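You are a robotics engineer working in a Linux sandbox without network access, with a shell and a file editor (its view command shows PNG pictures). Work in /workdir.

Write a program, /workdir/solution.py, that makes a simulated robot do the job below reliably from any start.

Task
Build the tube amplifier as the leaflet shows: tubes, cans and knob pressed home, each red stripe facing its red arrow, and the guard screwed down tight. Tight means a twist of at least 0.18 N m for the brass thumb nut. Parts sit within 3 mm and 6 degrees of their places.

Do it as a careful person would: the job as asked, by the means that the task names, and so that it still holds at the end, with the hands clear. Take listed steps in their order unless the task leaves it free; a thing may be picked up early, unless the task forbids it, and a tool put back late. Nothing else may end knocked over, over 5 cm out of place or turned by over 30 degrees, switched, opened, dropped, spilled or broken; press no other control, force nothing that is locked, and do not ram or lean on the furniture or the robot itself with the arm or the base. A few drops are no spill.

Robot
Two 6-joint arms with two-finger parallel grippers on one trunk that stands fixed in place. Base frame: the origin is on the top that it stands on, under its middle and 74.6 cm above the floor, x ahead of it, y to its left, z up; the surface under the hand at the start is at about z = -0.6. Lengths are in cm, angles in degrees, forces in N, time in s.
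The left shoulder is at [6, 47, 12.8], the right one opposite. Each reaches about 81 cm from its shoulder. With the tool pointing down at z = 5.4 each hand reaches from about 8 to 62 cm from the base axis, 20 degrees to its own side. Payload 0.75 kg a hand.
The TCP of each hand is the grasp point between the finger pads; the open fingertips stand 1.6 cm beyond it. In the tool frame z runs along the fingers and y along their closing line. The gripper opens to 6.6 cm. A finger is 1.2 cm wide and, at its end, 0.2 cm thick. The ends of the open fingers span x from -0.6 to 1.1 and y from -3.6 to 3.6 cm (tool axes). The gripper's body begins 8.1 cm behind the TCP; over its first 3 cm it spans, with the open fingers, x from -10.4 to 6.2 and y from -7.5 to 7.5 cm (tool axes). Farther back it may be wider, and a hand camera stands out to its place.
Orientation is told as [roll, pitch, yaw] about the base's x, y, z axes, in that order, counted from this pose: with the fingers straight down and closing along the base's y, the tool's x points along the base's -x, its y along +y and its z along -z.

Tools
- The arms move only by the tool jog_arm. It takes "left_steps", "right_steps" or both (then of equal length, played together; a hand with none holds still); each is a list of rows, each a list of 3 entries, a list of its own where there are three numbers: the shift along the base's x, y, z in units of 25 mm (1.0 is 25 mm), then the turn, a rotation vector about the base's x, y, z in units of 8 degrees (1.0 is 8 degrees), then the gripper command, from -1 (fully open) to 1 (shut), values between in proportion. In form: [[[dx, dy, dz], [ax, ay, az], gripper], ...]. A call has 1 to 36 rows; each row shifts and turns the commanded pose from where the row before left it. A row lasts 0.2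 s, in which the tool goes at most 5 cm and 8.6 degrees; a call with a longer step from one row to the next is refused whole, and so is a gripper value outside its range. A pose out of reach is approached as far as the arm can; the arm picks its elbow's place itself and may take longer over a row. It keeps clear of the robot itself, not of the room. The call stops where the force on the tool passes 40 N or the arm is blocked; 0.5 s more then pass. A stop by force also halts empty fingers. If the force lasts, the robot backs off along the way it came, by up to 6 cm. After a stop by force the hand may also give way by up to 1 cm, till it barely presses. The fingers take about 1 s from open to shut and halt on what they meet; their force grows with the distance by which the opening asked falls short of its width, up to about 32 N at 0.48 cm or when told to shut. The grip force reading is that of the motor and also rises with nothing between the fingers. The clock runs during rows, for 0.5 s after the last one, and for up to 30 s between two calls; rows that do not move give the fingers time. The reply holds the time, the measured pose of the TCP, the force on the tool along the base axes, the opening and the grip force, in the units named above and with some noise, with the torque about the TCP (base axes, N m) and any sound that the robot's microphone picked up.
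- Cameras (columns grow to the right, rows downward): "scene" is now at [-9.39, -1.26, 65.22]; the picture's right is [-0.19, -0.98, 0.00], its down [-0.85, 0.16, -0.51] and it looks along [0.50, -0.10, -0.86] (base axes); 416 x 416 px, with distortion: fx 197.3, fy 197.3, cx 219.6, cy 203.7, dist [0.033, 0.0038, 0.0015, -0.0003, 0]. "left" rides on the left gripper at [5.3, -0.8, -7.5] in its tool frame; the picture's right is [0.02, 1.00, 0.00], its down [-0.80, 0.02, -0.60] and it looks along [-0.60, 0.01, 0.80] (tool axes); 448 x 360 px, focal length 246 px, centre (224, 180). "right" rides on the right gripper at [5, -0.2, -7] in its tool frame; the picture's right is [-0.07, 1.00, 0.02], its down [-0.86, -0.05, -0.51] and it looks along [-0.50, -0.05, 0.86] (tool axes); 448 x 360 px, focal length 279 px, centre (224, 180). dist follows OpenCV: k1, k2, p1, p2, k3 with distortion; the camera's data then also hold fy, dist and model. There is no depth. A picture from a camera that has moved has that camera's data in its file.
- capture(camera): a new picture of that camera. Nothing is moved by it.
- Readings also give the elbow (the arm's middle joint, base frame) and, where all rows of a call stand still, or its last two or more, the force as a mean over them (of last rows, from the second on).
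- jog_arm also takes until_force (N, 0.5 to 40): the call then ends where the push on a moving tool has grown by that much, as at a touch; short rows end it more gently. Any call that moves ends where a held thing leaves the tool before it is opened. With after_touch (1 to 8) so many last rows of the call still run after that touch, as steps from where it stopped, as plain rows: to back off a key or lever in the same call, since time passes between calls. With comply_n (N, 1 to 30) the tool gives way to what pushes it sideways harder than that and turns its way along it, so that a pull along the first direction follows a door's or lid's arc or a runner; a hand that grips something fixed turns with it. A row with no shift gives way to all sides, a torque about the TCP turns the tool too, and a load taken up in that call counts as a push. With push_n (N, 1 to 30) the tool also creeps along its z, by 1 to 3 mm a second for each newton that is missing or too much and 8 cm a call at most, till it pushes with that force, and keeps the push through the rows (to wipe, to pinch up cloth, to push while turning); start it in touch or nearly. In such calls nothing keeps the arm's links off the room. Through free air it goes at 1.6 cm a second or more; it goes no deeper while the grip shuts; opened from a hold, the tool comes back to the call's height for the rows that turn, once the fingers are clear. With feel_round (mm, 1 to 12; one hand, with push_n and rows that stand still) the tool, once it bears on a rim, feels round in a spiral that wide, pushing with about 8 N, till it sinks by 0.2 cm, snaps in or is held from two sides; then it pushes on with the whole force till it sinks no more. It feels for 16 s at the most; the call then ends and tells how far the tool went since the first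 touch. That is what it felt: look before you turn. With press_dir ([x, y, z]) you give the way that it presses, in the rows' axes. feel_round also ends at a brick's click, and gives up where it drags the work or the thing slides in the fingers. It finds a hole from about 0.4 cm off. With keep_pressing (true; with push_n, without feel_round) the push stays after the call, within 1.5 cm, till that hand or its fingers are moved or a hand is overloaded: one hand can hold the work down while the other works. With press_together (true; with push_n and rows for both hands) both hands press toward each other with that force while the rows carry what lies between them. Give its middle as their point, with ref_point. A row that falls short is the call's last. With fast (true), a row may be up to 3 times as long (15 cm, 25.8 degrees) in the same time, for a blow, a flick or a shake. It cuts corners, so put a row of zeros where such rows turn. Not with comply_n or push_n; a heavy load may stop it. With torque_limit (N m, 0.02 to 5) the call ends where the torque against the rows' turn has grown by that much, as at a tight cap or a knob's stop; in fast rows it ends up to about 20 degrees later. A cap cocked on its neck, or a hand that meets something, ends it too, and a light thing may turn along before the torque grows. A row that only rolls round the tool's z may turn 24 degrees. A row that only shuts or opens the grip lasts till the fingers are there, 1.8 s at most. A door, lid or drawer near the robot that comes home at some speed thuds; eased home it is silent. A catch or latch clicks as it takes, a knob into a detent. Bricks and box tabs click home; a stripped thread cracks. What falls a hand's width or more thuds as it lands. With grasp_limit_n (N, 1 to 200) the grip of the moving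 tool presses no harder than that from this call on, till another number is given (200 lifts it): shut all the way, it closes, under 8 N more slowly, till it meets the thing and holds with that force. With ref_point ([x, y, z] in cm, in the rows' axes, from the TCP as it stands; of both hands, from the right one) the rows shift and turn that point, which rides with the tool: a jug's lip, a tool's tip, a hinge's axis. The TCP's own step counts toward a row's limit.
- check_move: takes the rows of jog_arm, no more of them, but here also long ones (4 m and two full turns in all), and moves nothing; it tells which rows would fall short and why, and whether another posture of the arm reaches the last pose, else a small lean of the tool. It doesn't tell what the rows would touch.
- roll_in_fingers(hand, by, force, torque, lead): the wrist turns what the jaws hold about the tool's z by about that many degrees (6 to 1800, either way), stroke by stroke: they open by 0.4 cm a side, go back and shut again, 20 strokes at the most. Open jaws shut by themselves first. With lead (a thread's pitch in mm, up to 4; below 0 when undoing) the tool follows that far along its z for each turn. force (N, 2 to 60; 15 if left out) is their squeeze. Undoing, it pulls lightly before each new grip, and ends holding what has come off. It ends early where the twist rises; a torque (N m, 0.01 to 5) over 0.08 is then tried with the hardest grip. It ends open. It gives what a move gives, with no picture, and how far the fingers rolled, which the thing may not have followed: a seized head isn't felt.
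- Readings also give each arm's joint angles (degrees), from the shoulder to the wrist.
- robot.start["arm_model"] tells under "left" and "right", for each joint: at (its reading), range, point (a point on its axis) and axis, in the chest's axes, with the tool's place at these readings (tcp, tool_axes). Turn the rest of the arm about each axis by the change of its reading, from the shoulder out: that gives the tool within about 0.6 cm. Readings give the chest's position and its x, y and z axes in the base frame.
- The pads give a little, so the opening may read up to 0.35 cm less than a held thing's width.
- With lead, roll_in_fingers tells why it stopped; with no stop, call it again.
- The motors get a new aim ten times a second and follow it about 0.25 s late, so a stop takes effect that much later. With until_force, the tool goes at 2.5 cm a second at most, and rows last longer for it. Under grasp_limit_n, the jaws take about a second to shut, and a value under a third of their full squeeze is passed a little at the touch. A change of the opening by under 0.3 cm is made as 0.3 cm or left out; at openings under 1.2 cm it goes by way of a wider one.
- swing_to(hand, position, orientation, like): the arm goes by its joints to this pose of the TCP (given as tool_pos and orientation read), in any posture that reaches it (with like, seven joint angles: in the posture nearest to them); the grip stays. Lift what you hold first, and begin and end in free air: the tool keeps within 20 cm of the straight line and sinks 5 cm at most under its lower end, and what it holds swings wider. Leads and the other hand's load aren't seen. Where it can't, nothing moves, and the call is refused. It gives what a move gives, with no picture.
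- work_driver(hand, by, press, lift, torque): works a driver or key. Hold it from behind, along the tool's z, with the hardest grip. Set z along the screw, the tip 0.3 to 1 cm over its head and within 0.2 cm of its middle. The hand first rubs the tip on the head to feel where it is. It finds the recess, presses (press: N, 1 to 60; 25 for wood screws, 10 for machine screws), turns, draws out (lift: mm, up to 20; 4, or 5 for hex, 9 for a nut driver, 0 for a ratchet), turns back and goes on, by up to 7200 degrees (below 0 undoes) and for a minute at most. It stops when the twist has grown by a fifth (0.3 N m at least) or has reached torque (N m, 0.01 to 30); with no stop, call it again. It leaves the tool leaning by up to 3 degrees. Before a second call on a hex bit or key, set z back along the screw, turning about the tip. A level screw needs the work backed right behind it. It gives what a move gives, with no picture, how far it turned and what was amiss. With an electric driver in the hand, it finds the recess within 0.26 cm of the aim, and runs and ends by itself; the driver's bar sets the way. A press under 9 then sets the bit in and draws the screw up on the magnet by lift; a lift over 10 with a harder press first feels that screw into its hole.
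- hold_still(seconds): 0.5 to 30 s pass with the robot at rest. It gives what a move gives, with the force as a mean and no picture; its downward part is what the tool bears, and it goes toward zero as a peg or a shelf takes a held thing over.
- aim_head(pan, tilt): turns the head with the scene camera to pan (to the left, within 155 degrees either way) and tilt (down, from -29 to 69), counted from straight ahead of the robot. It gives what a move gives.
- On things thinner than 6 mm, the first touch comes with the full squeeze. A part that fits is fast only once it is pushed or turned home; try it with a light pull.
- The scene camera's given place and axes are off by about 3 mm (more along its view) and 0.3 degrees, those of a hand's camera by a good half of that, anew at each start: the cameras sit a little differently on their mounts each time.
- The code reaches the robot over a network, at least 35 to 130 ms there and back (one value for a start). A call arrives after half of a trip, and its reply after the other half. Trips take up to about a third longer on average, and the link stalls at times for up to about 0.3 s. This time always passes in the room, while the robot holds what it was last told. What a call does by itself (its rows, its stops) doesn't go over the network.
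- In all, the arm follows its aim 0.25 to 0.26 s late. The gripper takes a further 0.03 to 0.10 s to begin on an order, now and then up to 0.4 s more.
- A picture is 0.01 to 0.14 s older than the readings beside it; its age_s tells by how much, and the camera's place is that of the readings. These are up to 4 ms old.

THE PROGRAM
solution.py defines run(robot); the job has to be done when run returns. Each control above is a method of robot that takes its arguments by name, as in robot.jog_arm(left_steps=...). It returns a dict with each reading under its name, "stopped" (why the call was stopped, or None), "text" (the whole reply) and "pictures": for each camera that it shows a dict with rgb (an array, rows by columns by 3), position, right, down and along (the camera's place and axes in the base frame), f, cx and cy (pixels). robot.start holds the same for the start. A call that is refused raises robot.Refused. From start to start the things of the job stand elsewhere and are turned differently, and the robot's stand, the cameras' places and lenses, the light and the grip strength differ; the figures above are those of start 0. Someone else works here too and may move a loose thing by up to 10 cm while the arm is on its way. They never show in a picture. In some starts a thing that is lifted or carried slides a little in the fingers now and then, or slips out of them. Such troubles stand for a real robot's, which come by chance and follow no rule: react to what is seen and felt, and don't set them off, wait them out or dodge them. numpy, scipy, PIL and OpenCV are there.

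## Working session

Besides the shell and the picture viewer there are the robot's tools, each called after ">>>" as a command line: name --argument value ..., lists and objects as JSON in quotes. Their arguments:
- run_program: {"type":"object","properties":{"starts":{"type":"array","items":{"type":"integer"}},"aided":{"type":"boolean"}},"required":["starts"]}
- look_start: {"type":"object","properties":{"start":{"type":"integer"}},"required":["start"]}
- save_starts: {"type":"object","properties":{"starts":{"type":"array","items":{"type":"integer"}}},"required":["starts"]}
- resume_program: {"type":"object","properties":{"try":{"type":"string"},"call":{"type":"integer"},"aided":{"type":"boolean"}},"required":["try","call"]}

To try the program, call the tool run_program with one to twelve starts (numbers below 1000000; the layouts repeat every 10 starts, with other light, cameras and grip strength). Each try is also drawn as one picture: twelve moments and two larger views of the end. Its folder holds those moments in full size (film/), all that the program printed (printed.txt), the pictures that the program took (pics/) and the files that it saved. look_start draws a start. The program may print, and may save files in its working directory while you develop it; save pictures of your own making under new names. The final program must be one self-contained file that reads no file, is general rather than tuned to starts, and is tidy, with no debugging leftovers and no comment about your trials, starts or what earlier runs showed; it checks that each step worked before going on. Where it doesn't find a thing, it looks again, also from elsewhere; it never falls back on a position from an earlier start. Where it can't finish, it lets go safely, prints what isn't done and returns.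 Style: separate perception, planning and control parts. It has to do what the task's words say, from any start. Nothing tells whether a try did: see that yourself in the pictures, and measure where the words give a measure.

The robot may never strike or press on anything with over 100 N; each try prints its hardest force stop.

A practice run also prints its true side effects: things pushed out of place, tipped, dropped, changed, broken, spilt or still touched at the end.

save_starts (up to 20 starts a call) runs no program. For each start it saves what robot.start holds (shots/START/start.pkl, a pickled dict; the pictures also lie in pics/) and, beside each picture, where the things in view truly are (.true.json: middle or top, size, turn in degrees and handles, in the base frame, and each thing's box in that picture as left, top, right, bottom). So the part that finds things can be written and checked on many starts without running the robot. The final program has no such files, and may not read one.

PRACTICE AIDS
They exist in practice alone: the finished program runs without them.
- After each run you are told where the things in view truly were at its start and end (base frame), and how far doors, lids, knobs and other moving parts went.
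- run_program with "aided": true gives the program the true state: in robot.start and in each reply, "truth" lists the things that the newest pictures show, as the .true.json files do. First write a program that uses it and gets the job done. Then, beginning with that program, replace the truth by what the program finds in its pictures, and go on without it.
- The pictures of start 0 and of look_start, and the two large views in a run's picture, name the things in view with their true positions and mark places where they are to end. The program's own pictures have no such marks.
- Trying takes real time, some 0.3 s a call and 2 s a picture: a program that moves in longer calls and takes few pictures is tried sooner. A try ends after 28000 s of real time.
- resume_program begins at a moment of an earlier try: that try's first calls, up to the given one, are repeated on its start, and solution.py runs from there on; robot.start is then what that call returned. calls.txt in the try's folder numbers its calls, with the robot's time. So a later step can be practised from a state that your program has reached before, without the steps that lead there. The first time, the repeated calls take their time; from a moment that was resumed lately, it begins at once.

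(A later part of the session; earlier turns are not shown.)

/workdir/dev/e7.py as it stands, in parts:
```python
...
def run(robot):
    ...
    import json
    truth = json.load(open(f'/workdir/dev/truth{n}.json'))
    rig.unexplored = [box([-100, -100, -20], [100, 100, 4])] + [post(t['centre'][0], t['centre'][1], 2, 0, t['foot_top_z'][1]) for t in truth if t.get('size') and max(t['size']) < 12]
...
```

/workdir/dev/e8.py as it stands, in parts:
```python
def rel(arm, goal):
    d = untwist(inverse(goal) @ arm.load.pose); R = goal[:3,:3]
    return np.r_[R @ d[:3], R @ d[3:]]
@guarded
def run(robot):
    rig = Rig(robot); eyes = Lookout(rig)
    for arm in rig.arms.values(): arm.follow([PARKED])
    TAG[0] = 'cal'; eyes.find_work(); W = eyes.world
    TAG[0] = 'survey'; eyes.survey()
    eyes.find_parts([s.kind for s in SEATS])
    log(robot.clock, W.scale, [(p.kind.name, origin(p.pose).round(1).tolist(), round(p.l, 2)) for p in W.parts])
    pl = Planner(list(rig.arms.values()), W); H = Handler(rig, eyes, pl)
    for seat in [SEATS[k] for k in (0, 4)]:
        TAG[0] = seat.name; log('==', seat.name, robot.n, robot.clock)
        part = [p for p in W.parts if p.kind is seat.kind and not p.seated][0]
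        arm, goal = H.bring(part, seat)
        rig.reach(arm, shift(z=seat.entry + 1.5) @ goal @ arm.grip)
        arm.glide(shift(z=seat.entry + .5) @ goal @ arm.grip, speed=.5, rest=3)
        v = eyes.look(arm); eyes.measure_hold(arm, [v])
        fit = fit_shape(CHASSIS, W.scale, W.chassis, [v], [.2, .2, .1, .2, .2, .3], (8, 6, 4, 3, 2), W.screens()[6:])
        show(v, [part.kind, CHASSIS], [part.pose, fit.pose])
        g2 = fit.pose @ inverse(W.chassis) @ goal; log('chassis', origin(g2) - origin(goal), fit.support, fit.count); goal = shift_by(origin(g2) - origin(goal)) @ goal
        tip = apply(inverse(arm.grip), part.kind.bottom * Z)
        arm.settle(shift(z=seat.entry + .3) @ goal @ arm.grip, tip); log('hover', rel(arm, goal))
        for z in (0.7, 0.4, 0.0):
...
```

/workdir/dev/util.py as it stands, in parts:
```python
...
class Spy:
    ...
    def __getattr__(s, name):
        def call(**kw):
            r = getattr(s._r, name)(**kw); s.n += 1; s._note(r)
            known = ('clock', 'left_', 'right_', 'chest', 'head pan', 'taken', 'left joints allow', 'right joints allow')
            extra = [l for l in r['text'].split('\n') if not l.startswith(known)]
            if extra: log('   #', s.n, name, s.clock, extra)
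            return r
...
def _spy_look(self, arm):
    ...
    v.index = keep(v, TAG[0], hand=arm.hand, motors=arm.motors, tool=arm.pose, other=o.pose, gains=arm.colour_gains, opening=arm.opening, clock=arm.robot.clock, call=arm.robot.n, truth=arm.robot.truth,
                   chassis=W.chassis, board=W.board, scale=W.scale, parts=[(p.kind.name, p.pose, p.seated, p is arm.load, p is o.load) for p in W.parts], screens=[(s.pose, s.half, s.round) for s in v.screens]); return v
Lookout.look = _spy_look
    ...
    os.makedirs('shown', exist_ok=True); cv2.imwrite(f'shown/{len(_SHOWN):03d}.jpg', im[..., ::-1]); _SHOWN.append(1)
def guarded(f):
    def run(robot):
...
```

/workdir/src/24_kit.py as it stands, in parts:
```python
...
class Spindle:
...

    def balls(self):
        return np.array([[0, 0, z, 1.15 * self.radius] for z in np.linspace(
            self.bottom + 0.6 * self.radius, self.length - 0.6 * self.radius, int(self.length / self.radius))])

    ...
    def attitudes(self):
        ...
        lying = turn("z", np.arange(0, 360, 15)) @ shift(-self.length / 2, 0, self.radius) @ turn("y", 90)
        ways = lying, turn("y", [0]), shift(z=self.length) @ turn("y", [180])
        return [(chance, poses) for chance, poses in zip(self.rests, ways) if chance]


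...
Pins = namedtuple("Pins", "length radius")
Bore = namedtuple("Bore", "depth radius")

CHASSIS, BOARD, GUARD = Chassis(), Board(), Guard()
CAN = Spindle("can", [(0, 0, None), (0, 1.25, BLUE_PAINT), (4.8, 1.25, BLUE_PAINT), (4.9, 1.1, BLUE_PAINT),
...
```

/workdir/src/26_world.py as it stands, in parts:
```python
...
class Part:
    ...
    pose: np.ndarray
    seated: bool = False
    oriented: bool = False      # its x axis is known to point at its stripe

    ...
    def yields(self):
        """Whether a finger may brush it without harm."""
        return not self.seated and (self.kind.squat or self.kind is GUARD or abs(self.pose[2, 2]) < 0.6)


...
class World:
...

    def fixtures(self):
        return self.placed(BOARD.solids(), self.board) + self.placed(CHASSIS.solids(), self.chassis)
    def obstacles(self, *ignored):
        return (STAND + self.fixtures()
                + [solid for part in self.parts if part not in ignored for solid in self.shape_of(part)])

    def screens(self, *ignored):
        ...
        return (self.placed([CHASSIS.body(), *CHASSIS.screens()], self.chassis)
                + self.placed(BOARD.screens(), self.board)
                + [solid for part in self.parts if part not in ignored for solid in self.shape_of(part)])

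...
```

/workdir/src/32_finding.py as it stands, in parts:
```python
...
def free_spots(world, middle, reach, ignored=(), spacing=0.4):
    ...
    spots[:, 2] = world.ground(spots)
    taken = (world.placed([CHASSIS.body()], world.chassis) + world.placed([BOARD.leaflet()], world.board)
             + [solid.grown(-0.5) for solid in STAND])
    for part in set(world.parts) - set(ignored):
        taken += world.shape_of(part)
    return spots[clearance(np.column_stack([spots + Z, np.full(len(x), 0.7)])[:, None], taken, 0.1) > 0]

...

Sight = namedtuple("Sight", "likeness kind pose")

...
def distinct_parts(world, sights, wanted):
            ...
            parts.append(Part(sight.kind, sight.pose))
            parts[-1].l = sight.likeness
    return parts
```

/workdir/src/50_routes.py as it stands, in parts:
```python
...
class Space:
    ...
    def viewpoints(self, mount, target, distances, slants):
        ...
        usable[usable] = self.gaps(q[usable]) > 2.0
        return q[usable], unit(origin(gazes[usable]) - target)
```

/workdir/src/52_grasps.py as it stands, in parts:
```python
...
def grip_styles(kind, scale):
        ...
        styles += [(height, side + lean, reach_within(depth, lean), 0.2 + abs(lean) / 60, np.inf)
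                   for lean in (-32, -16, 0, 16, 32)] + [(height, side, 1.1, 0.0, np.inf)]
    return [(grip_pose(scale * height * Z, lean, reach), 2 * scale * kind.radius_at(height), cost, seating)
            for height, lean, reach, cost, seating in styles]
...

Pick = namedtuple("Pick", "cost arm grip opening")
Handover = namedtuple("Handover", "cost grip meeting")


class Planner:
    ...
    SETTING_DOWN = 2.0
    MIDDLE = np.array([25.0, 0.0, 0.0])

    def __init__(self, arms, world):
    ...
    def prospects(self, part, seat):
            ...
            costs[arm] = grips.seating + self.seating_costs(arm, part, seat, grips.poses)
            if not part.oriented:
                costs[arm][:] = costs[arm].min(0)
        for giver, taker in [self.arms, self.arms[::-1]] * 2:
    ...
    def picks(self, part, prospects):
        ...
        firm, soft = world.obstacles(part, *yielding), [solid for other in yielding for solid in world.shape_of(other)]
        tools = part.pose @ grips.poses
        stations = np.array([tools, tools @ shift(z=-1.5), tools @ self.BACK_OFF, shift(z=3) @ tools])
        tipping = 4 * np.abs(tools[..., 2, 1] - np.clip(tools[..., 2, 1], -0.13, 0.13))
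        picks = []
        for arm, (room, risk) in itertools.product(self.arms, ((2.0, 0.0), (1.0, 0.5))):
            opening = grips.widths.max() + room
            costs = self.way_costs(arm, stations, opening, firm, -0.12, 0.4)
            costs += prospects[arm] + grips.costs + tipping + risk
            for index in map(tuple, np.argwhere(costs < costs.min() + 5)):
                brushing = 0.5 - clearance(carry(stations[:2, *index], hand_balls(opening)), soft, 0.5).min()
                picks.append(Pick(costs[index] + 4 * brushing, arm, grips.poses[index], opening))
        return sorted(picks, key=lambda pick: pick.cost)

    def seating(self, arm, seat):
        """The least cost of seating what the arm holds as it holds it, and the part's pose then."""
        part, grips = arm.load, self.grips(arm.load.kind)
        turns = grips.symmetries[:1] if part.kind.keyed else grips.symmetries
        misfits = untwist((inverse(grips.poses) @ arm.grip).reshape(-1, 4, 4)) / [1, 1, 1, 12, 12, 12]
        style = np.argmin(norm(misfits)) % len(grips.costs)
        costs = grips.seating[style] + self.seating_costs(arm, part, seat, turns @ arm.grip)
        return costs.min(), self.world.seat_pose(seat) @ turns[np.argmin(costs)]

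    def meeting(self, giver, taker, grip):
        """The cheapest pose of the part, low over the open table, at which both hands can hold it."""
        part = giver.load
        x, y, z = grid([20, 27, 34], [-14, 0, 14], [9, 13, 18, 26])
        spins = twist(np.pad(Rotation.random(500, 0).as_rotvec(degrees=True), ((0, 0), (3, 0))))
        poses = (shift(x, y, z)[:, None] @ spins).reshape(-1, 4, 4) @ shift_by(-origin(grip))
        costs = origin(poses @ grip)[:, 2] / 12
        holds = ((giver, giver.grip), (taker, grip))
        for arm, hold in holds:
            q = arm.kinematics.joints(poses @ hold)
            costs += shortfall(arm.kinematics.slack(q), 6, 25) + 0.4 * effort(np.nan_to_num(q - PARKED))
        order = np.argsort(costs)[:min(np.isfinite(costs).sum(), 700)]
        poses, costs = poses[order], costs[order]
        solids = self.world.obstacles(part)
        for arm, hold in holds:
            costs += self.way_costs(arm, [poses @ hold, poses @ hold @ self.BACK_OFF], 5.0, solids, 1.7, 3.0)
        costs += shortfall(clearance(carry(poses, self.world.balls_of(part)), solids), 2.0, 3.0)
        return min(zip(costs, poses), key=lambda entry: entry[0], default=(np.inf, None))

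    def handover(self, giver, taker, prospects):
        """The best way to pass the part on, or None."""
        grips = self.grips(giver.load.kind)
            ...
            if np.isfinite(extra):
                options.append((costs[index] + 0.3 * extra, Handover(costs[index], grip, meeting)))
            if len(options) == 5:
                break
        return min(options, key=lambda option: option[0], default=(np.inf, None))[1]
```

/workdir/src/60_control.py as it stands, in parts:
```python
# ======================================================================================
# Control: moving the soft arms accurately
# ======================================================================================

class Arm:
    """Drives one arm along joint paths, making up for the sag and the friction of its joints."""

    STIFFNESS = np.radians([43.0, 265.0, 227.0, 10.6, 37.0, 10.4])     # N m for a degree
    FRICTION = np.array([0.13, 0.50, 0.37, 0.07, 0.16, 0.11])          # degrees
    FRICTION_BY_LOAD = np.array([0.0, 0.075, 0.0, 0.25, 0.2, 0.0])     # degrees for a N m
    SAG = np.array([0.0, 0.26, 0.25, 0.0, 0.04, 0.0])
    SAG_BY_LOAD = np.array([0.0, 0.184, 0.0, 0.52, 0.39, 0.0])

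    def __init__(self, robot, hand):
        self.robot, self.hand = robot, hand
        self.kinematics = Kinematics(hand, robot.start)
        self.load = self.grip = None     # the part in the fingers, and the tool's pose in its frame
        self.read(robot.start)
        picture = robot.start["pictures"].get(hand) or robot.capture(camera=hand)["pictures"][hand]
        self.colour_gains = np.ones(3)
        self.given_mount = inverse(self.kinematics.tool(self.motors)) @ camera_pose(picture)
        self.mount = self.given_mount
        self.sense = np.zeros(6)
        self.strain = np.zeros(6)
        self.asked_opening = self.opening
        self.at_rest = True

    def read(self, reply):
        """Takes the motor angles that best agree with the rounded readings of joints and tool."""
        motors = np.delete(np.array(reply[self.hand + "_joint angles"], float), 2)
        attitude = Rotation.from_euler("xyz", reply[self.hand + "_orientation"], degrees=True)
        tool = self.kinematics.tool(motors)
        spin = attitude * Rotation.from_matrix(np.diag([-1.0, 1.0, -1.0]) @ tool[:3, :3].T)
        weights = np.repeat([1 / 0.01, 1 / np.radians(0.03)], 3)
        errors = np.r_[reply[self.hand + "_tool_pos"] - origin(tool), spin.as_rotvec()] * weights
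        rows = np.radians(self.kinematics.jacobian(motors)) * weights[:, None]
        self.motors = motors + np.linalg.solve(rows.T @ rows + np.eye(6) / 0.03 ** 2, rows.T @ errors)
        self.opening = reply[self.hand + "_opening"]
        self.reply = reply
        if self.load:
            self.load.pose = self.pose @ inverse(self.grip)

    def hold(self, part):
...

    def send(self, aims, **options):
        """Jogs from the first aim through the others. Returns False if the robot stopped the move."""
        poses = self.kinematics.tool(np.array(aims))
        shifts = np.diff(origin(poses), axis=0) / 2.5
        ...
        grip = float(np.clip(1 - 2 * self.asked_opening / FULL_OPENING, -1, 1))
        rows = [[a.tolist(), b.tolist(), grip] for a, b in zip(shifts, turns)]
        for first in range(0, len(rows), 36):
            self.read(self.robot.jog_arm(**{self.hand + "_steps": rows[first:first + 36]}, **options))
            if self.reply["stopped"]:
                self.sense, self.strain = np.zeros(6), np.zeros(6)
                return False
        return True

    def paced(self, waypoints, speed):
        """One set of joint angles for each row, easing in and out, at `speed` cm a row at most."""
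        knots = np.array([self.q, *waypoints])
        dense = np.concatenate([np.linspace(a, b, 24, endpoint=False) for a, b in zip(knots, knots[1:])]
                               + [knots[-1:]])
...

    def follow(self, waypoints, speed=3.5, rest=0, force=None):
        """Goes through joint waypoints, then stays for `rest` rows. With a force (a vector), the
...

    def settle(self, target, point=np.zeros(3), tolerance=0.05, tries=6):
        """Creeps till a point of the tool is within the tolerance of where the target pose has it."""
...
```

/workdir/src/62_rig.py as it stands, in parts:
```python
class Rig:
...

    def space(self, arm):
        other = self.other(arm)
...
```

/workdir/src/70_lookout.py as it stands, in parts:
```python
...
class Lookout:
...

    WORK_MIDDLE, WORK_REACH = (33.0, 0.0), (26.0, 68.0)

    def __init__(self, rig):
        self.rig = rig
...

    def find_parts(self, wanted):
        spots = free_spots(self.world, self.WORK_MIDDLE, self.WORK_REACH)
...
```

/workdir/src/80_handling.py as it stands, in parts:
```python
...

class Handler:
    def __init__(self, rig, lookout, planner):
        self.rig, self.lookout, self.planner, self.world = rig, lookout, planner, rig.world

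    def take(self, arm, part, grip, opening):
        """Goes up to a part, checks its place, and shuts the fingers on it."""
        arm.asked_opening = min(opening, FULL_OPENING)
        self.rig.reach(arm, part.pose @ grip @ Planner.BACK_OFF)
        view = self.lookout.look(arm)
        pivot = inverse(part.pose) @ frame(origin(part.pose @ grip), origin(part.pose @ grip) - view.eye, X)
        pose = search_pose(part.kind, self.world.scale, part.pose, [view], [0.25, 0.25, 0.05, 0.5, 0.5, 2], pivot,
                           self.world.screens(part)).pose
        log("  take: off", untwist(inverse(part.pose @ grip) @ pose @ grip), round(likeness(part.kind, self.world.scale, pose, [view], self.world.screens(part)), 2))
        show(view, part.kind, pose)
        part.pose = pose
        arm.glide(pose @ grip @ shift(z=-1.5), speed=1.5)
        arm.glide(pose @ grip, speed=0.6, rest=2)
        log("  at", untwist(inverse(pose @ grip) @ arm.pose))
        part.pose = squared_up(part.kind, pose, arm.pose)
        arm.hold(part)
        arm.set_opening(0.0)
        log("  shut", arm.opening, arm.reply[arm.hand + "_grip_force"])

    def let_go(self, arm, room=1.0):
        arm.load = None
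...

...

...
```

```bash
cd /workdir && python3 - <<'E'
import sys; sys.path.insert(0,'/workdir/dev'); from ed import *
# ---------------- world / kit
sub('src/26_world.py','    seated: bool = False\n','    seat: Seat = None           # where it has been put in\n    fast: bool = False          # it has snapped in or been tightened there\n',
 'return not self.seated and','return not self.seat and',
 '''    def fixtures(self):''','''    def occupant(self, seat):
        return next((part for part in self.parts if part.seat is seat), None)

    def loose(self, kind):
        return [part for part in self.parts if part.kind is kind and not part.seat]

    def shapes(self, *ignored):
        return [solid for part in self.parts if part not in ignored for solid in self.shape_of(part)]

    def fixtures(self):''',
 '''        return (STAND + self.fixtures()
                + [solid for part in self.parts if part not in ignored for solid in self.shape_of(part)])''','''        return STAND + self.fixtures() + self.shapes(*ignored)''',
 '''                + self.placed(BOARD.screens(), self.board)
                + [solid for part in self.parts if part not in ignored for solid in self.shape_of(part)])''','''                + self.placed(BOARD.screens(), self.board) + self.shapes(*ignored))''')
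sub('src/24_kit.py','ways = lying, turn("y", [0]), shift','ways = lying, shift(z=[-self.bottom]), shift',
 '''Bore = namedtuple("Bore", "depth radius")
''','''Bore = namedtuple("Bore", "depth radius")
STRIPE = np.array([[1.64, 0, z] for z in (0.5, 0.8, 1.1, 1.4, 1.7)])     # along the rib on a large tube's base
''')
sub('src/32_finding.py','''            parts[-1].l = sight.likeness
''','''            parts[-1].l = sight.likeness  #dev
''','''    taken = (world.placed([CHASSIS.body()], world.chassis) + world.placed([BOARD.leaflet()], world.board)
             + [solid.grown(-0.5) for solid in STAND])
    for part in set(world.parts) - set(ignored):
        taken += world.shape_of(part)
''','''    taken = (world.placed([CHASSIS.body()], world.chassis) + world.placed([BOARD.leaflet()], world.board)
             + [solid.grown(-0.5) for solid in STAND] + world.shapes(*ignored))
''','''Sight = namedtuple(''','''def stripe_bearing(scale, pose, views, screens):
    """How far round from a large tube's x axis its red stripe lies, and how squarely it was seen:
    0 if not at all, 1 if it faced a camera."""
    bearings = np.arange(-180, 180, 1.0)
    found = []
    for view in views:
        poses = fit_shape(LARGE_TUBE, scale, pose, [view], [0.1, 0.1, 0.03, 0.3, 0.3, 0.01], (3, 2),
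                          screens).pose @ turn("z", bearings)
        points = apply(poses, scale * STRIPE)
        squareness = dot(unit(view.eye - points[:, 0]), poses[:, :3, 0])
        seen = view.sees(points.reshape(-1, 3), screens).reshape(points.shape[:2]) & (squareness[:, None] > 0.03)
        rgb = sample(view.image, view.pixels(points))[..., :3]
        redness = (seen * (rgb[..., 0] - rgb[..., 1:].max(-1)) / (rgb[..., 0] + 25)).sum(1) / (seen.sum(1) + 0.5)
        peak = np.argmax(redness)
        if redness[peak] > 0.22:
            apart = wrap(bearings - bearings[peak])
            weights = np.maximum(redness - redness[peak] / 2, 0) * (np.abs(apart) < 25)
            whole = seen[np.abs(apart) < 14].any(1).all()
            found.append((bearings[peak] + np.average(apart, weights=weights),
                          squareness[peak] / squareness.max() * (1.0 if whole else 0.2)))
        log("    stripe", round(redness[peak], 2), np.round(found[-1:], 1))  #dev
    if not found:
        return 0.0, 0.0
    angles, merits = np.transpose(found)
    return heading(merits ** 4 @ turn("z", angles)[:, :3, 0]), merits.max()


Sight = namedtuple(''')
# ---------------- control
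sub('src/60_control.py','''        self.read(robot.start)
''','''        self.heard = ""
        self.read(robot.start)
''','''        self.sense = np.zeros(6)
        self.strain = np.zeros(6)
        self.asked''','''        self.sense = np.zeros(6)         # the way in which each joint last moved
        self.course = self.q             # the joint angles last aimed at
        self.strain = None               # while the tool bears on something: how far the aim lies beyond them
        self.asked''','''        self.reply = reply
        if self.load:
            self.load.pose = self.pose @ inverse(self.grip)
''','''        self.torque = np.array(reply[self.hand + "_ft_torque"])
        self.heard += str(reply.get("heard", ""))
        self.reply = reply  #dev
        if self.load:
            self.load.pose = self.pose @ inverse(self.grip)
            if self.opening < 0.8:
                name, self.load = self.load.kind.name, None
                raise Setback(f"the {name} is not in the {self.hand} hand")
''','''            self.read(self.robot.jog_arm(**{self.hand + "_steps": rows[first:first + 36]}, **options))
            if self.reply["stopped"]:
                self.sense, self.strain = np.zeros(6), np.zeros(6)
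                return False
''','''            reply = self.robot.jog_arm(**{self.hand + "_steps": rows[first:first + 36]}, **options)
            stopped = reply["stopped"] or "out of reach" in reply["text"]
            if stopped:
                self.sense, self.strain = np.zeros(6), None
            self.read(reply)
            if stopped:
                return False
''','''    def send(self, aims, **options):
        """Jogs from the first aim through the others. Returns False if the robot stopped the move."""
''','''    def rows(self, aims):
''','''        rows = [[a.tolist(), b.tolist(), grip] for a, b in zip(shifts, turns)]
''','''        return [[a.tolist(), b.tolist(), grip] for a, b in zip(shifts, turns)]

    def admits(self, tools):
        """Whether the robot would let the arm go through these tool poses."""
        stations = self.kinematics.joints(np.array(tools)) - self.kinematics.offset
        rows = self.rows([*np.linspace(self.motors, stations[0], 8), *stations[1:]])
        return "fall short" not in self.robot.check_move(**{self.hand + "_steps": rows})["text"]

    def send(self, aims, **options):
        """Jogs from the first aim through the others. Returns False if the robot cut the move short."""
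        rows = self.rows(aims)
''','''    def paced(self, waypoints, speed):''','''    def paced(self, knots, speed):''','''        knots = np.array([self.q, *waypoints])
''','')
cut('src/60_control.py','    def follow(','    def settle(','''    def follow(self, waypoints, speed=3.5, rest=0, force=None, **options):
        """Goes through joint waypoints, then stays for `rest` rows.

        A move with a force is one in touch with something: the aim ends so far below the last
        waypoint that the tool, if held there, presses down with it. The next move starts from that aim.
        """
        start, strain = (self.q, np.zeros(6)) if self.strain is None else (self.course, self.strain)
        path = np.array([start, *self.paced(np.array([start, *waypoints]), speed)])
        senses = [self.sense]
        for change in np.diff(path, axis=0):
            senses.append(np.where(np.abs(change) > 0.004, np.sign(change), senses[-1]))
        strains = np.linspace(strain, -(force or 0) * self.kinematics.jacobian(path[-1])[2] / 100 / self.STIFFNESS,
                              len(path))
        aims = list(self.aim(path, np.array(senses)) + strains)
        self.sense, self.course, self.at_rest = senses[-1], path[-1], rest >= 3
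        self.strain = None if force is None else strains[-1]
        return self.send(aims + aims[-1:] * rest, **options)

    def glide(self, target, speed=1.0, rest=0, force=None):
        """Goes straight to a tool pose."""
        start = self.q if self.strain is None else self.course
        tool = self.kinematics.tool(start)
        step = untwist(inverse(tool) @ target)
        count = int(np.ceil(max(norm(step[:3]), norm(step[3:]) / 3) + 1e-6))
        path = self.kinematics.joints(tool @ twist(np.outer(np.arange(1, count + 1) / count, step)))
        if (self.kinematics.slack(path).min() < -3 or np.abs(np.diff([start, *path], axis=0)).max() > 40
                or not self.follow(path, speed, rest, force)):
            raise Setback(f"the {self.hand} arm could not go straight to its goal")

    def relax(self):
        """Takes the aim back to where the tool is, so that it presses no more."""
        if self.strain is not None:
            aims = np.linspace(self.aim(self.course, self.sense) + self.strain, self.aim(self.q, 0), 4)
            self.sense, self.strain = np.zeros(6), None
            self.send([*aims, aims[-1]])

''')
sub('src/62_rig.py','''    def space(self, arm):''','''    def holder(self):
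        return next((arm for arm in self.arms.values() if arm.load), None)

    def space(self, arm):''')
sub('src/50_routes.py','return q[usable], unit(origin(gazes[usable]) - target)','return q[usable], origin(gazes[usable]) - target')
# ---------------- planning
sub('src/52_grasps.py','''for lean in (-32, -16, 0, 16, 32)] + [(height, side, 1.1, 0.0, np.inf)]''','''for lean in (-32, -16, 0, 16, 32)]
        styles += [(height, side, 1.1, 0.0, np.inf), (height, side, 0.3, 1.2, np.inf)]''',
'''Pick = namedtuple("Pick", "cost arm grip opening")
Handover = namedtuple("Handover", "cost grip meeting")
''','''Pick = namedtuple("Pick", "cost part arm grip opening")
Handover = namedtuple("Handover", "cost grip meeting")
Placing = namedtuple("Placing", "cost pose")


def cheapest(options):
    return min(options, key=lambda option: option.cost, default=Placing(np.inf, None))
''','''    MIDDLE = np.array([25.0, 0.0, 0.0])
''','''    # how much wider than a part the fingers come down, how far to its side, and the risk of that
    APPROACHES = ((2.0, 0.0, 0.0), (1.0, 0.0, 0.5), (0.5, 0.0, 1.5), (1.0, 0.5, 2.0), (1.0, -0.5, 2.0),
                  (0.6, 0.65, 3.0), (0.6, -0.65, 3.0))
''','''            if not part.oriented:
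''','''            if not (part.kind.keyed and part.oriented):
''')
cut('src/52_grasps.py','        tools = part.pose @ grips.poses','    def meeting(','''        picks = []
        for (room, aside, risk), arm in itertools.product(self.APPROACHES, self.arms):
            if cheapest(picks).cost < risk + min(costs.min() for costs in prospects.values()):
                break
            opening, holds = grips.widths.max() + room, grips.poses @ shift(y=aside)
            tools = part.pose @ holds
            stations = np.array([tools, tools @ shift(z=-1.5), tools @ self.BACK_OFF, shift(z=3) @ tools])
            tipping = 4 * np.maximum(np.abs(tools[..., 2, 1]) - 0.13, 0)
            cramped = np.maximum(18.5 - norm((apply(tools, -7 * Z) - arm.kinematics.shoulder)[..., :2]), 0)
            costs = self.way_costs(arm, stations, opening, firm, -0.12, 0.4)
            costs += prospects[arm] + grips.costs + tipping + 1.5 * cramped + risk
            for index in map(tuple, np.argwhere(costs < costs.min() + 6)):
                brushing = 0.5 - clearance(carry(stations[:2, *index], hand_balls(opening)), soft, 0.5).min()
                picks.append(Pick(costs[index] + 4 * brushing, part, arm, holds[index], opening))
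        return sorted(picks, key=lambda pick: pick.cost)

    def seatings(self, arm, seat):
        """The poses in its seat into which the arm can bring what it holds, however it is turned there."""
        part, grips = arm.load, self.grips(arm.load.kind)
        misfits = untwist((inverse(grips.poses) @ arm.grip).reshape(-1, 4, 4)) / [1, 1, 1, 12, 12, 12]
        style = np.argmin(norm(misfits)) % len(grips.costs)
        costs = grips.seating[style] + self.seating_costs(arm, part, seat, grips.symmetries @ arm.grip)
        return [Placing(*entry) for entry in zip(costs, self.world.seat_pose(seat) @ grips.symmetries)]

    def seating(self, arm, seat):
        """The best pose in its seat for what the arm holds. The first one has the stripe at the arrow."""
        return cheapest(self.seatings(arm, seat)[:1 if arm.load.oriented else None])

    def access(self, part, holds, opening):
        """The best arm and pose among these for a hand to come at a part in its seat."""
        stations = [part.pose @ holds @ shift(z=-back) for back in (0, 2, 5.5)]
        options = []
        for arm in self.arms:
            costs = (2 * self.way_costs(arm, stations, opening, self.world.obstacles(part), 0.1, 0.7)
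                     + (angle_between(axis_of(stations[0]), -Z) / 18) ** 2)
            options.append(Pick(costs.min(), part, arm, holds[np.argmin(costs)], opening))
        return cheapest(options)

    def stroke(self, arm, part, grip, opening):
        """Between which turns about a part's axis the hand can swing it."""
        space = Space(arm.kinematics, self.world.obstacles(part), opening)
        ends = []
        for swings in np.arange(0, 121, 5), -np.arange(0, 121, 5):
            q = arm.kinematics.joints(part.pose @ turn("z", swings) @ grip)
            slack = arm.kinematics.slack(q)
            gaps = space.gaps(np.nan_to_num(q), 0.3)
            free = ((slack > np.clip(slack[0] - 8, 1, 6)) & (gaps > min(gaps[0] - 0.05, 0.1))
                    & (np.abs(np.diff(q, axis=0, prepend=q[:1])).max(1) < 20))
            ends.append(swings[max(np.cumprod(free).sum() - 1, 0)])
        return ends

    def resting_places(self, arm):
        """Poses on free, level ground at which the arm can leave what it holds, the best one first."""
        part, world = arm.load, self.world
        symmetries = self.grips(part.kind).symmetries
        attitudes = np.concatenate([sized(poses[0], world.scale) @ symmetries for _, poses in part.kind.attitudes()])
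        attitude = attitudes[np.argmin(axis_of(attitudes @ arm.grip)[:, 2])]
        body = landmarks(part.kind, world.scale, attitude)
        if part.kind is GUARD:
            attitude = shift(z=-body[:, 2].min()) @ attitude
        spots = free_spots(world, (24, 0), (13, 44), [part], 2.0)
        poses = shift_by(spots)[:, None] @ turn("z", np.arange(0, 360, 30)) @ attitude
        rim = apply(poses @ inverse(attitude), body + unit(body - body[0]))
        level = np.abs(world.ground(rim) - spots[:, None, None, 2]).max(-1) < 0.1
        poses = poses[level]
        room = clearance(carry(poses, world.balls_of(part)), STAND + world.fixtures()[2:] + world.shapes(part), 4.0)
        stations = [poses @ arm.grip, poses @ arm.grip @ self.BACK_OFF]
        costs = (3 * shortfall(room, 0.5, 4.0)
                 + self.way_costs(arm, stations, arm.opening + 1.2, world.obstacles(part), -0.9, 0.3)
                 + np.max([norm(origin(poses) - other.kinematics.shoulder) for other in self.arms], 0) / 8)
        return [Placing(costs[k], poses[k]) for k in np.argsort(costs)[:np.isfinite(costs).sum()]]

    def setting_down(self, arm, prospects):
        """The best place to leave the held part for a new grip, by what it costs from there on."""
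        part, held_at, options = arm.load, arm.load.pose, []
        for place in self.resting_places(arm):
            if len(options) < 3 and all(norm(origin(place.pose - other.pose)) > 5 for other in options):
                part.pose = place.pose
                options.append(Placing(self.SETTING_DOWN + cheapest(self.picks(part, prospects)).cost, place.pose))
        part.pose = held_at
        return cheapest(options)

''')
sub('src/52_grasps.py','''        return min(zip(costs, poses), key=lambda entry: entry[0], default=(np.inf, None))
''','''        return cheapest(map(Placing, costs, poses))
''','''The best way to pass the part on, or None.''','''The best way to pass the part on.''','''options.append((costs[index] + 0.3 * extra, Handover(costs[index], grip, meeting)))''','''options.append(Handover(costs[index] + 0.3 * extra, grip, meeting))''',
'''        return min(options, key=lambda option: option[0], default=(np.inf, None))[1]''','''        return cheapest(options)''')
# ---------------- lookout
cut('src/70_lookout.py','    def find_parts(',None,'''    def find_parts(self):
        """Surveys the work top anew and finds the parts that are not in their seats."""
        world = self.world
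        self.survey()
        world.parts = [part for part in world.parts if part.seat]
        wanted = [seat.kind for seat in SEATS if not world.occupant(seat)]
        spots = free_spots(world, self.WORK_MIDDLE, self.WORK_REACH)
        sights = [sight for kind in dict.fromkeys(wanted) for sight in sights_of(world, kind, self.views, spots, 10)]
        world.parts += distinct_parts(world, [sight for sight in sights if sight.likeness > 0.1], wanted)
        self.rig.unexplored = []
        log("found", [(p.kind.name[:3], origin(p.pose).round().astype(int).tolist(), round(float(p.l), 2)) for p in world.parts if not p.seat])  #dev

    def vantage(self, arm, target, merit, distances=(14, 18, 24, 32), slants=(20, 35, 50, 64, 76)):
        """A view of the target from the side that has the most merit, in a list that is empty if
        the arm cannot get one."""
        space = self.rig.space(arm)
        q, ways = space.viewpoints(arm.mount, target, distances, slants)
        costs = (0.25 * effort(q - arm.q) + 0.25 * effort(q - PARKED) + norm(ways) / 14 - merit(unit(ways))
                 + 0.5 * shortfall(arm.kinematics.slack(q), 0, 15))
        for posture in q[np.argsort(costs)[:30:10]]:
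            if space.route(arm.q, posture) is not None:
                self.rig.travel(arm, posture)
                return [self.look(arm)]
        return []

    def views_round(self, target, count, distances, slants):
        """Views of a place from sides that differ, taken by the nearer arm."""
        arm = min(self.rig.arms.values(), key=lambda arm: norm(arm.kinematics.shoulder - target))
        self.rig.park(self.rig.other(arm))
        views = []

        def novelty(ways):
            return sum(np.minimum(angle_between(ways, view.eye - target), 60) / 25 for view in views)

        for _ in range(count):
            views += self.vantage(arm, target, novelty, distances, slants)
        return views

    def confirm(self, part):
        """Measures a loose part from close by. False if it is not there."""
        scale, screens = self.world.scale, self.world.screens(part)
        distances = (24, 30) if part.kind is GUARD else (16, 20, 27)
        views = self.views_round(landmarks(part.kind, scale, part.pose)[0], 2, distances, (10, 25, 35, 45))
        if not views:
            return False
        sight = recognise(part.kind, scale, part.pose, views, screens)
        log("  confirm", round(sight.likeness, 2), origin(sight.pose - part.pose), round(angle_between(axis_of(sight.pose), axis_of(part.pose))))  #dev
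        for view in views: show(view, part.kind, sight.pose, "confirm")  #dev
        if sight.likeness < self.DOUBTFUL:
            return False
        part.pose, part.oriented = sight.pose, False
        self.read_stripe(part, views)
        return True

    def search_near(self, part):
        """Looks for a part round the place where it was last known to be."""
        world = self.world
        world.parts.remove(part)
        place = landmarks(part.kind, world.scale, part.pose)[0]
        place[2] = world.ground(place) + 2
        views = self.views_round(place, 3, (28, 33), (5, 18, 30))
        sights = sights_of(world, part.kind, views, free_spots(world, place, (14, 14)), 6) if views else []
        log("  search", [(round(s.likeness, 2), origin(s.pose).round(1).tolist()) for s in sights[:3]])  #dev
        world.parts += distinct_parts(world, [sight for sight in sights if sight.likeness > self.DOUBTFUL], [part.kind])

    def read_stripe(self, part, views):
        """Turns a keyed part's x axis to its stripe, if that shows. Returns how squarely it did."""
        if not part.kind.keyed:
            return 0.0
        bearing, squareness = stripe_bearing(self.world.scale, part.pose, views, self.world.screens(part))
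        if squareness > (0.5 if part.oriented and abs(bearing) < 25 else 0.0):
            part.pose, part.oriented = part.pose @ turn("z", bearing), True
        return squareness

    def anchor(self, views):
        """Notes where the chassis stands now, and corrects each view by where it shows in it."""
        world = self.world
        fit = fit_shape(CHASSIS, world.scale, world.chassis, views, [0.4, 0.4, 0.01, 0.01, 0.01, 1], (12, 8, 5, 3, 2),
                        world.screens()[6:])
        log("    chassis", untwist(inverse(world.chassis) @ fit.pose)[[0, 1, 5]], round(fit.support, 2), fit.count)  #dev
        if fit.support > 0.6 and fit.count > 60 and norm(untwist(inverse(world.chassis) @ fit.pose) / [1, 1, 1, 5, 5, 5]) > 0.12:
            world.chassis = fit.pose
        for view in views:
            fit = fit_shape(CHASSIS, world.scale, world.chassis, [view], [0.07, 0.07, 0.05, 0.12, 0.12, 0.12], (4, 3, 2),
                            world.screens()[6:])
            if fit.support > 0.6 and fit.count > 30:
                view.pose = world.chassis @ inverse(fit.pose) @ view.pose

    def watch(self, arm, point, side=None):
        """Takes the other hand's camera to where it sees a point of the held part, from the given
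        side or else along the line on which the fingers close."""
        def merit(ways):
            return 1.5 * (np.abs(ways @ arm.pose[:3, 1]) if side is None else ways @ side) - ways[:, 2]

        return self.vantage(self.rig.other(arm), point, merit)

    def measure_hold(self, arm, views, doubt=1.0):
        """Finds how a part sits between the fingers; returns how well the views bear that out."""
        part, scale = arm.load, self.world.scale
        screens, pads = self.world.screens(part), arm.grip @ shift(FINGER_MIDDLE, 0, 0.7)
        sights = []
        for slide in (0.3 * doubt, 0.9):
            spread = [slide, 0.07, slide, 0.8, 16 * slide, 0.8]
            pose = search_pose(part.kind, scale, part.pose, views, spread, pads, screens).pose
            sights.append(Sight(likeness(part.kind, scale, pose, views, screens), part.kind, pose))
        near, far = sights
        best = far if far.likeness > 1.3 * near.likeness + 0.05 else near
        log("    hold", untwist(inverse(part.pose @ pads) @ best.pose @ pads), round(near.likeness, 2), round(far.likeness, 2), len(views))  #dev
        part.pose = best.pose
        for view in views: show(view, [part.kind, CHASSIS], [part.pose, self.world.chassis], "hold")  #dev
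        arm.hold(part)
        return best.likeness
''')
sub('src/70_lookout.py','''(26.0, 68.0)
''','''(26.0, 68.0)
    DOUBTFUL = 0.15      # the likeness below which a part counts as not seen
''')
cut('src/80_handling.py','class Handler:',None,'''class Handler:
    """Gets a part into a hand that holds it fit for its seat."""

    def __init__(self, rig, lookout, planner):
        self.rig, self.lookout, self.planner, self.world = rig, lookout, planner, rig.world
        self.misses = []     # tool poses at which the fingers did not get hold of a part

    def approach(self, pick):
        """Takes the open hand in front of a part and looks whether it is still there."""
        _, part, arm, grip, opening = pick
        arm.asked_opening = min(opening, FULL_OPENING)
        self.rig.reach(arm, part.pose @ grip @ Planner.BACK_OFF)
        view, screens, point = self.lookout.look(arm), self.world.screens(part), origin(part.pose @ grip)
        pivot = inverse(part.pose) @ frame(point, point - view.eye, view.pose[:3, 0])
        pose = search_pose(part.kind, self.world.scale, part.pose, [view], [0.2, 0.2, 0.05, 0.5, 0.5, 2], pivot,
                           screens).pose
        seen = likeness(part.kind, self.world.scale, pose, [view], screens) > Lookout.DOUBTFUL / 2
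        log("  take: off", untwist(inverse(part.pose @ grip) @ pose @ grip), round(likeness(part.kind, self.world.scale, pose, [view], screens), 2))  #dev
        show(view, part.kind, pose, "take")  #dev
        if seen:
            part.pose = pose
        return seen

    def grasp(self, pick):
        _, part, arm, grip, _ = pick
        tool = part.pose @ grip
        self.misses.append(tool)
        arm.glide(tool @ shift(z=-2.6), speed=1.5, rest=2)
        arm.settle(tool @ shift(z=-2.6), tolerance=0.12, tries=2)
        arm.glide(tool, speed=0.6, rest=2)
        log("  at", untwist(inverse(tool) @ arm.pose))  #dev
        if norm(origin(arm.pose - tool)) > 0.7:
            raise Setback(f"the fingers did not get round the {part.kind.name}")
        arm.set_opening(0.0)
        log("  shut", arm.opening, arm.reply[arm.hand + "_grip_force"])  #dev
        if abs(arm.opening + 0.2 - self.planner.grips(part.kind).widths.mean()) > 0.5:
            self.let_go(arm, pick.opening)
            raise Setback(f"the fingers did not shut on the {part.kind.name}")
        self.misses.pop()
        part.pose = squared_up(part.kind, part.pose, arm.pose)
        arm.hold(part)

    def let_go(self, arm, opening=None):
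        arm.relax()
        arm.load = None
        arm.set_opening(opening or arm.opening + 1.1)
        arm.glide(arm.pose @ Planner.BACK_OFF, speed=1.2)

    def choose(self, seat):
        """The loose part that is easiest to bring to the seat, confirmed by a close look."""
        for _ in range(4):
            if not self.world.loose(seat.kind):
                self.lookout.find_parts()
            parts = self.world.loose(seat.kind)
            part = min(parts, key=lambda part: cheapest(self.picks(part, seat)).cost, default=None)
            if part and self.lookout.confirm(part):
                return part
            if part:
                self.lookout.search_near(part)
        raise Setback(f"no {seat.kind.name} was found")

    def picks(self, part, seat):
        """Ways to pick a part up, the best one first; those like an earlier miss come later."""
        def cost(pick):
            unlike = [norm(untwist(inverse(miss) @ part.pose @ pick.grip) / [2, 2, 2, 20, 20, 20]) for miss in self.misses]
            return pick.cost + 2 * np.exp(-np.square(unlike)).sum()

        picks = self.planner.picks(part, self.planner.prospects(part, seat))
        return sorted((pick._replace(cost=cost(pick)) for pick in picks), key=lambda pick: pick.cost)

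    def pick_up(self, seat):
        """Lifts a part for the seat; returns the arm that holds it."""
        for last_try in (False, True):
            part = self.choose(seat)
            pick = next((pick for pick in self.picks(part, seat)[:150] if pick.arm.admits(
                [part.pose @ pick.grip @ Planner.BACK_OFF, part.pose @ pick.grip])), None)
            if not pick:
                raise Setback(f"no hand can get at the {part.kind.name}")
            log("  pick", round(pick.cost, 1), pick.arm.hand, desc(pick.grip), round(pick.opening, 1), origin(part.pose))  #dev
            self.rig.park(self.rig.other(pick.arm))
            if self.approach(pick) or last_try:
                break
        self.grasp(pick)
        pick.arm.glide(shift(z=3) @ pick.arm.pose)
        return pick.arm

    def pass_on(self, giver, handover):
        """Hands the part to the other arm, which is returned."""
        part, taker = giver.load, self.rig.other(giver)
        log("  pass", round(handover.cost, 1), desc(handover.grip), origin(handover.meeting))  #dev
        self.rig.park(taker)
        self.rig.reach(giver, handover.meeting @ giver.grip)
        views = self.lookout.watch(giver, origin(part.pose @ handover.grip))
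        self.lookout.measure_hold(giver, views + [self.lookout.look(giver)])
        pick = Pick(0, part, taker, handover.grip, giver.opening + 1.6)
        self.approach(pick)
        self.grasp(pick)
        self.let_go(giver)
        self.rig.park(giver)
        return taker

    def set_down(self, arm, pose):
        log("  set down", origin(pose))  #dev
        self.rig.park(self.rig.other(arm))
        self.rig.reach(arm, shift(z=2.5) @ pose @ arm.grip)
        arm.glide(shift(z=0.5) @ pose @ arm.grip)
        arm.glide(pose @ arm.grip, speed=0.25, rest=2, force=3)
        self.let_go(arm)

    def bring(self, seat):
        """Returns an arm that holds a part so that it can put it into the seat."""
        for _ in range(6):
            arm = self.rig.holder() or self.pick_up(seat)
            seating = self.planner.seating(arm, seat)
            log("  seating cost", round(seating.cost, 1))  #dev
            if seating.cost < 2.5:
                return arm
            prospects = self.planner.prospects(arm.load, seat)
            handover = self.planner.handover(arm, self.rig.other(arm), prospects)
            options = [seating, handover]
            if arm.load.kind.squat or np.isinf(cheapest(options).cost):
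                options.append(self.planner.setting_down(arm, prospects))
            best = cheapest(options)
            if np.isinf(best.cost):
                break
            if best is seating:
                return arm
            if best is handover:
                self.pass_on(arm, handover)
            else:
                self.set_down(arm, best.pose)
        raise Setback(f"no hold was found for the {seat.name}")
''')
open('src/85_fitting.py','w').write('''# ======================================================================================
# Control: putting parts into their seats and fastening them
# ======================================================================================

def seat_error(part, goal):
    """How far a part's leading end is beside its seat, how far above it, and how it is tilted."""
    local = inverse(goal) @ part.pose
    ends = apply(local, part.kind.leads())
    return norm((ends - part.kind.leads())[:, :2]).max(), (ends - part.kind.leads())[:, 2].max(), angle_between(axis_of(local), Z)


class Fitter:
    HOVER = 0.35

    def __init__(self, handler):
        self.handler = handler
        self.rig, self.lookout, self.planner, self.world = handler.rig, handler.lookout, handler.planner, handler.world

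    def measure(self, arm, views=None, doubt=0.4):
        """Measures the held part against the chassis, with both hands' cameras."""
        views = (views or [self.lookout.look(self.rig.other(arm))]) + [self.lookout.look(arm)]
        self.lookout.anchor(views)
        self.lookout.measure_hold(arm, views, doubt)
        squareness = self.lookout.read_stripe(arm.load, views)
        arm.hold(arm.load)
        return squareness

    def hover(self, arm, seat, goal):
        """Brings the held part above its seat, where the other hand's camera sees its leading end."""
        self.rig.park(self.rig.other(arm))
        self.rig.reach(arm, shift(z=seat.entry + 1.8) @ goal @ arm.grip)
        ends = apply(shift(z=-1.0) @ arm.load.pose, self.world.scale * arm.load.kind.leads())
        return self.lookout.watch(arm, ends[np.argmax(ends @ arm.pose[:3, 0])])

    def orient(self, arm, seat):
        """Turns a held tube above its seat till a camera has seen its stripe squarely."""
        part, goal = arm.load, cheapest(self.planner.seatings(arm, seat)).pose
        for _ in range(6):
            views = self.hover(arm, seat, goal)
            if self.measure(arm, views, 1.0) > 0.75:
                return
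            eye = views[0].eye if views else origin(arm.camera(arm.q))
            wanted = heading(eye - origin(part.pose)) if part.oriented else heading(part.pose[:3, 0]) + 130
            goal = cheapest(option._replace(cost=option.cost + abs(wrap(heading(option.pose[:3, 0]) - wanted)) / 10)
                            for option in self.planner.seatings(arm, seat)).pose
        raise Setback(f"the stripe of the {seat.name} was not seen")

    def aim(self, arm, seat, goal):
        """Holds the part's leading end just above the seat."""
        tool = shift(z=self.world.scale * seat.entry + self.HOVER) @ goal @ arm.grip
        if norm(origin(tool - arm.pose)) > 0.35:
            arm.glide(tool, speed=0.5, rest=3)
        arm.settle(tool, apply(inverse(arm.grip), self.world.scale * arm.load.kind.leads().mean(0)))

    def press(self, arm, tool, forces):
        """Presses ever harder toward a tool pose till the part snaps in, which is returned."""
        arm.heard = ""
        for force in forces:
            arm.glide(tool, speed=0.15, rest=3, force=force)
            log("    press", force, origin(arm.pose - tool), arm.reply[arm.hand + "_force"], arm.heard)  #dev
            if "snap" in arm.heard or origin(tool - arm.pose)[2] > 0.35:
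                break
        arm.relax()
        return "snap" in arm.heard

    def insert(self, arm, seat):
        part = arm.load
        goal = self.planner.seating(arm, seat).pose
        self.measure(arm, self.hover(arm, seat, goal), 1.0)
        for _ in range(5):
            self.aim(arm, seat, goal)
            self.measure(arm)
            self.aim(arm, seat, goal)
            log("  hover", rel(arm, goal))  #dev
            height = origin(part.pose - goal)[2]
            lowered = shift(z=-min(height, self.HOVER + 1.0)) @ arm.pose
            part.fast = self.press(arm, lowered, (0, 5, 10, 15, 20) if seat.fastening == "press" else (0,))
            self.measure(arm)
            log("  down", rel(arm, goal))  #dev
            if part.fast or origin(part.pose - goal)[2] < self.world.scale * seat.entry - 0.25:
                break
        else:
            raise Setback(f"the {seat.name} did not go in")
        self.rig.park(self.rig.other(arm))
        if seat.fastening == "rest":
            arm.glide(goal @ arm.grip, speed=0.7, rest=3, force=2)
            log("  rest", rel(arm, goal), arm.reply[arm.hand + "_force"])  #dev
        part.seat = seat
        self.handler.let_go(arm)
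        show(self.lookout.look(arm), part.kind, goal, "done")  #dev
''')
sub('src/24_kit.py','''    def balls(self):
        return np.array([[0, 0, z, 1.15''','''    def leads(self):
        """The points that first meet the seat."""
        return np.array([self.bottom * Z])

    def balls(self):
        return np.array([[0, 0, z, 1.15''','''    def balls(self):
        return patch(np.linspace(-11.4''','''    def leads(self):
        return np.outer([-1, 1], Chassis.ROD_X * X)

    def balls(self):
        return patch(np.linspace(-11.4''')
sub('dev/util.py','p.pose, p.seated,','p.pose, bool(p.seat),',"'right joints allow')","'right joints allow', 'every row')",'def guarded(f):','''def rel(arm, goal):
    d = untwist(inverse(goal) @ arm.load.pose); R = goal[:3,:3]
    return np.r_[R @ d[:3], R @ d[3:]]
def desc(g): return f'{angle_between(axis_of(g),-Z):.0f}@{apply(g,[.3,0,.6]).round(1).tolist()}'.replace(' ','')
def guarded(f):''',"if extra: log('   #', s.n, name, s.clock, extra)","if extra: log('   #', s.n, name, s.clock, ' | '.join(extra)[:170])")
open('dev/e10.py','w').write('''@guarded
def run(robot):
    rig = Rig(robot); eyes = Lookout(rig)
    for arm in rig.arms.values(): arm.follow([PARKED])
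    TAG[0] = 'cal'; eyes.find_work(); W = eyes.world
    TAG[0] = 'survey'; eyes.find_parts()
    pl = Planner(list(rig.arms.values()), W); H = Handler(rig, eyes, pl); F = Fitter(H)
    for seat in SEATS[:10]:
        TAG[0] = seat.name; log('==', seat.name, robot.n, robot.clock, len(_SHOWN))
        for k in range(2):
            try:
                arm = H.bring(seat)
                if seat.kind.keyed:
                    F.orient(arm, seat); arm = H.bring(seat)
                F.insert(arm, seat); break
            except Setback as e:
                log('SETBACK', e)
                for a in rig.arms.values(): a.relax()
        if rig.holder(): return
    for a in rig.arms.values(): rig.park(a)
''')
E
./build.sh dev/util.py dev/e10.py; python3 -m pyflakes solution.py 2>&1 | head
```

```text
python3.13: No module named pyflakes
```

>>> run_program --starts '[5]' --aided true

```text
start 5: the program ran to its end; ended at 904 s after 451 calls; force stops 0; side effects: wj amp is still touched; picture: runs/013_start5/film.png
truly, at the start (base frame, cm): amplifier chassis middle [40.9, -8.7, 8.7], turned -86.0 degrees; guard pillar middle [46.6, -27.9, 5.4], turned -93.0 degrees; guard pillar middle [45.2, -37.8, 5.4], turned -92.0 degrees; tube guard middle [26.3, -33.8, 1.9], turned 90.0 degrees; large vacuum tube middle [43.8, 29.1, 1.8], turned -81.0 degrees; large vacuum tube middle [48.2, 13.3, 1.8], turned 85.0 degrees; small vacuum tube middle [19.0, 6.4, 0.8], turned -86.0 degrees; small vacuum tube middle [17.0, -9.4, 0.3], turned -76.0 degrees; capacitor can middle [42.9, 21.8, 1.5], turned 48.0 degrees; capacitor can middle [24.9, -9.3, 1.5], turned -101.0 degrees; brass thumb nut middle [17.9, -15.0, 0.1], turned -152.0 degrees;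 brass thumb nut middle [35.1, -40.6, 1.1], turned 2.0 degrees; volume knob middle [18.3, 3.2, 0.2], turned -13.0 degrees; amplifier project board middle [37.5, -7.7, 0.8], turned -90.0 degrees; amplifier leaflet middle [66.5, 11.6, 13.3], turned -89.0 degrees
truly, at the end (base frame, cm): amplifier chassis middle [40.9, -8.6, 8.7], turned -86.0 degrees; guard pillar middle [46.6, -27.9, 5.4], turned -93.0 degrees; guard pillar middle [45.3, -37.8, 5.4], turned -92.0 degrees; tube guard middle [26.3, -33.7, 1.9], turned 90.0 degrees; large vacuum tube middle [40.2, -5.9, 9.7], turned -85.0 degrees; large vacuum tube middle [40.6, -11.5, 9.7], turned -87.0 degrees; small vacuum tube middle [19.0, 6.5, 0.7], turned -90.0 degrees; small vacuum tube middle [40.7, -1.5, 9.4], turned -150.0 degrees; capacitor can middle [45.4, -0.1, 8.5], turned 2.0 degrees; capacitor can middle [46.5, -16.8, 8.2], turned -34.0 degrees; brass thumb nut middle [17.9, -15.0, 0.1], turned -152.0 degrees; brass thumb nut middle [35.1, -40.6, 1.1], turned 2.0 degrees; volume knob middle [18.3, 3.2, 0.2], turned -13.0 degrees; amplifier project board middle [37.5, -7.7, 0.8], turned -90.0 degrees; amplifier leaflet middle [66.5, 11.6, 13.3], turned -89.0 degrees; duster middle [31.1, -63.7, 0.8], its own corners [[25.4, -61.6, 0.5], [25.9, -69.7, -0.7], [39.2, -57.1, -0.7], [34.0, -49.9, -0.5]], 32% lying open
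           ~~~~~~~~~~~~^^
Refused: row 11 steps farther than a row can; nothing moved
```

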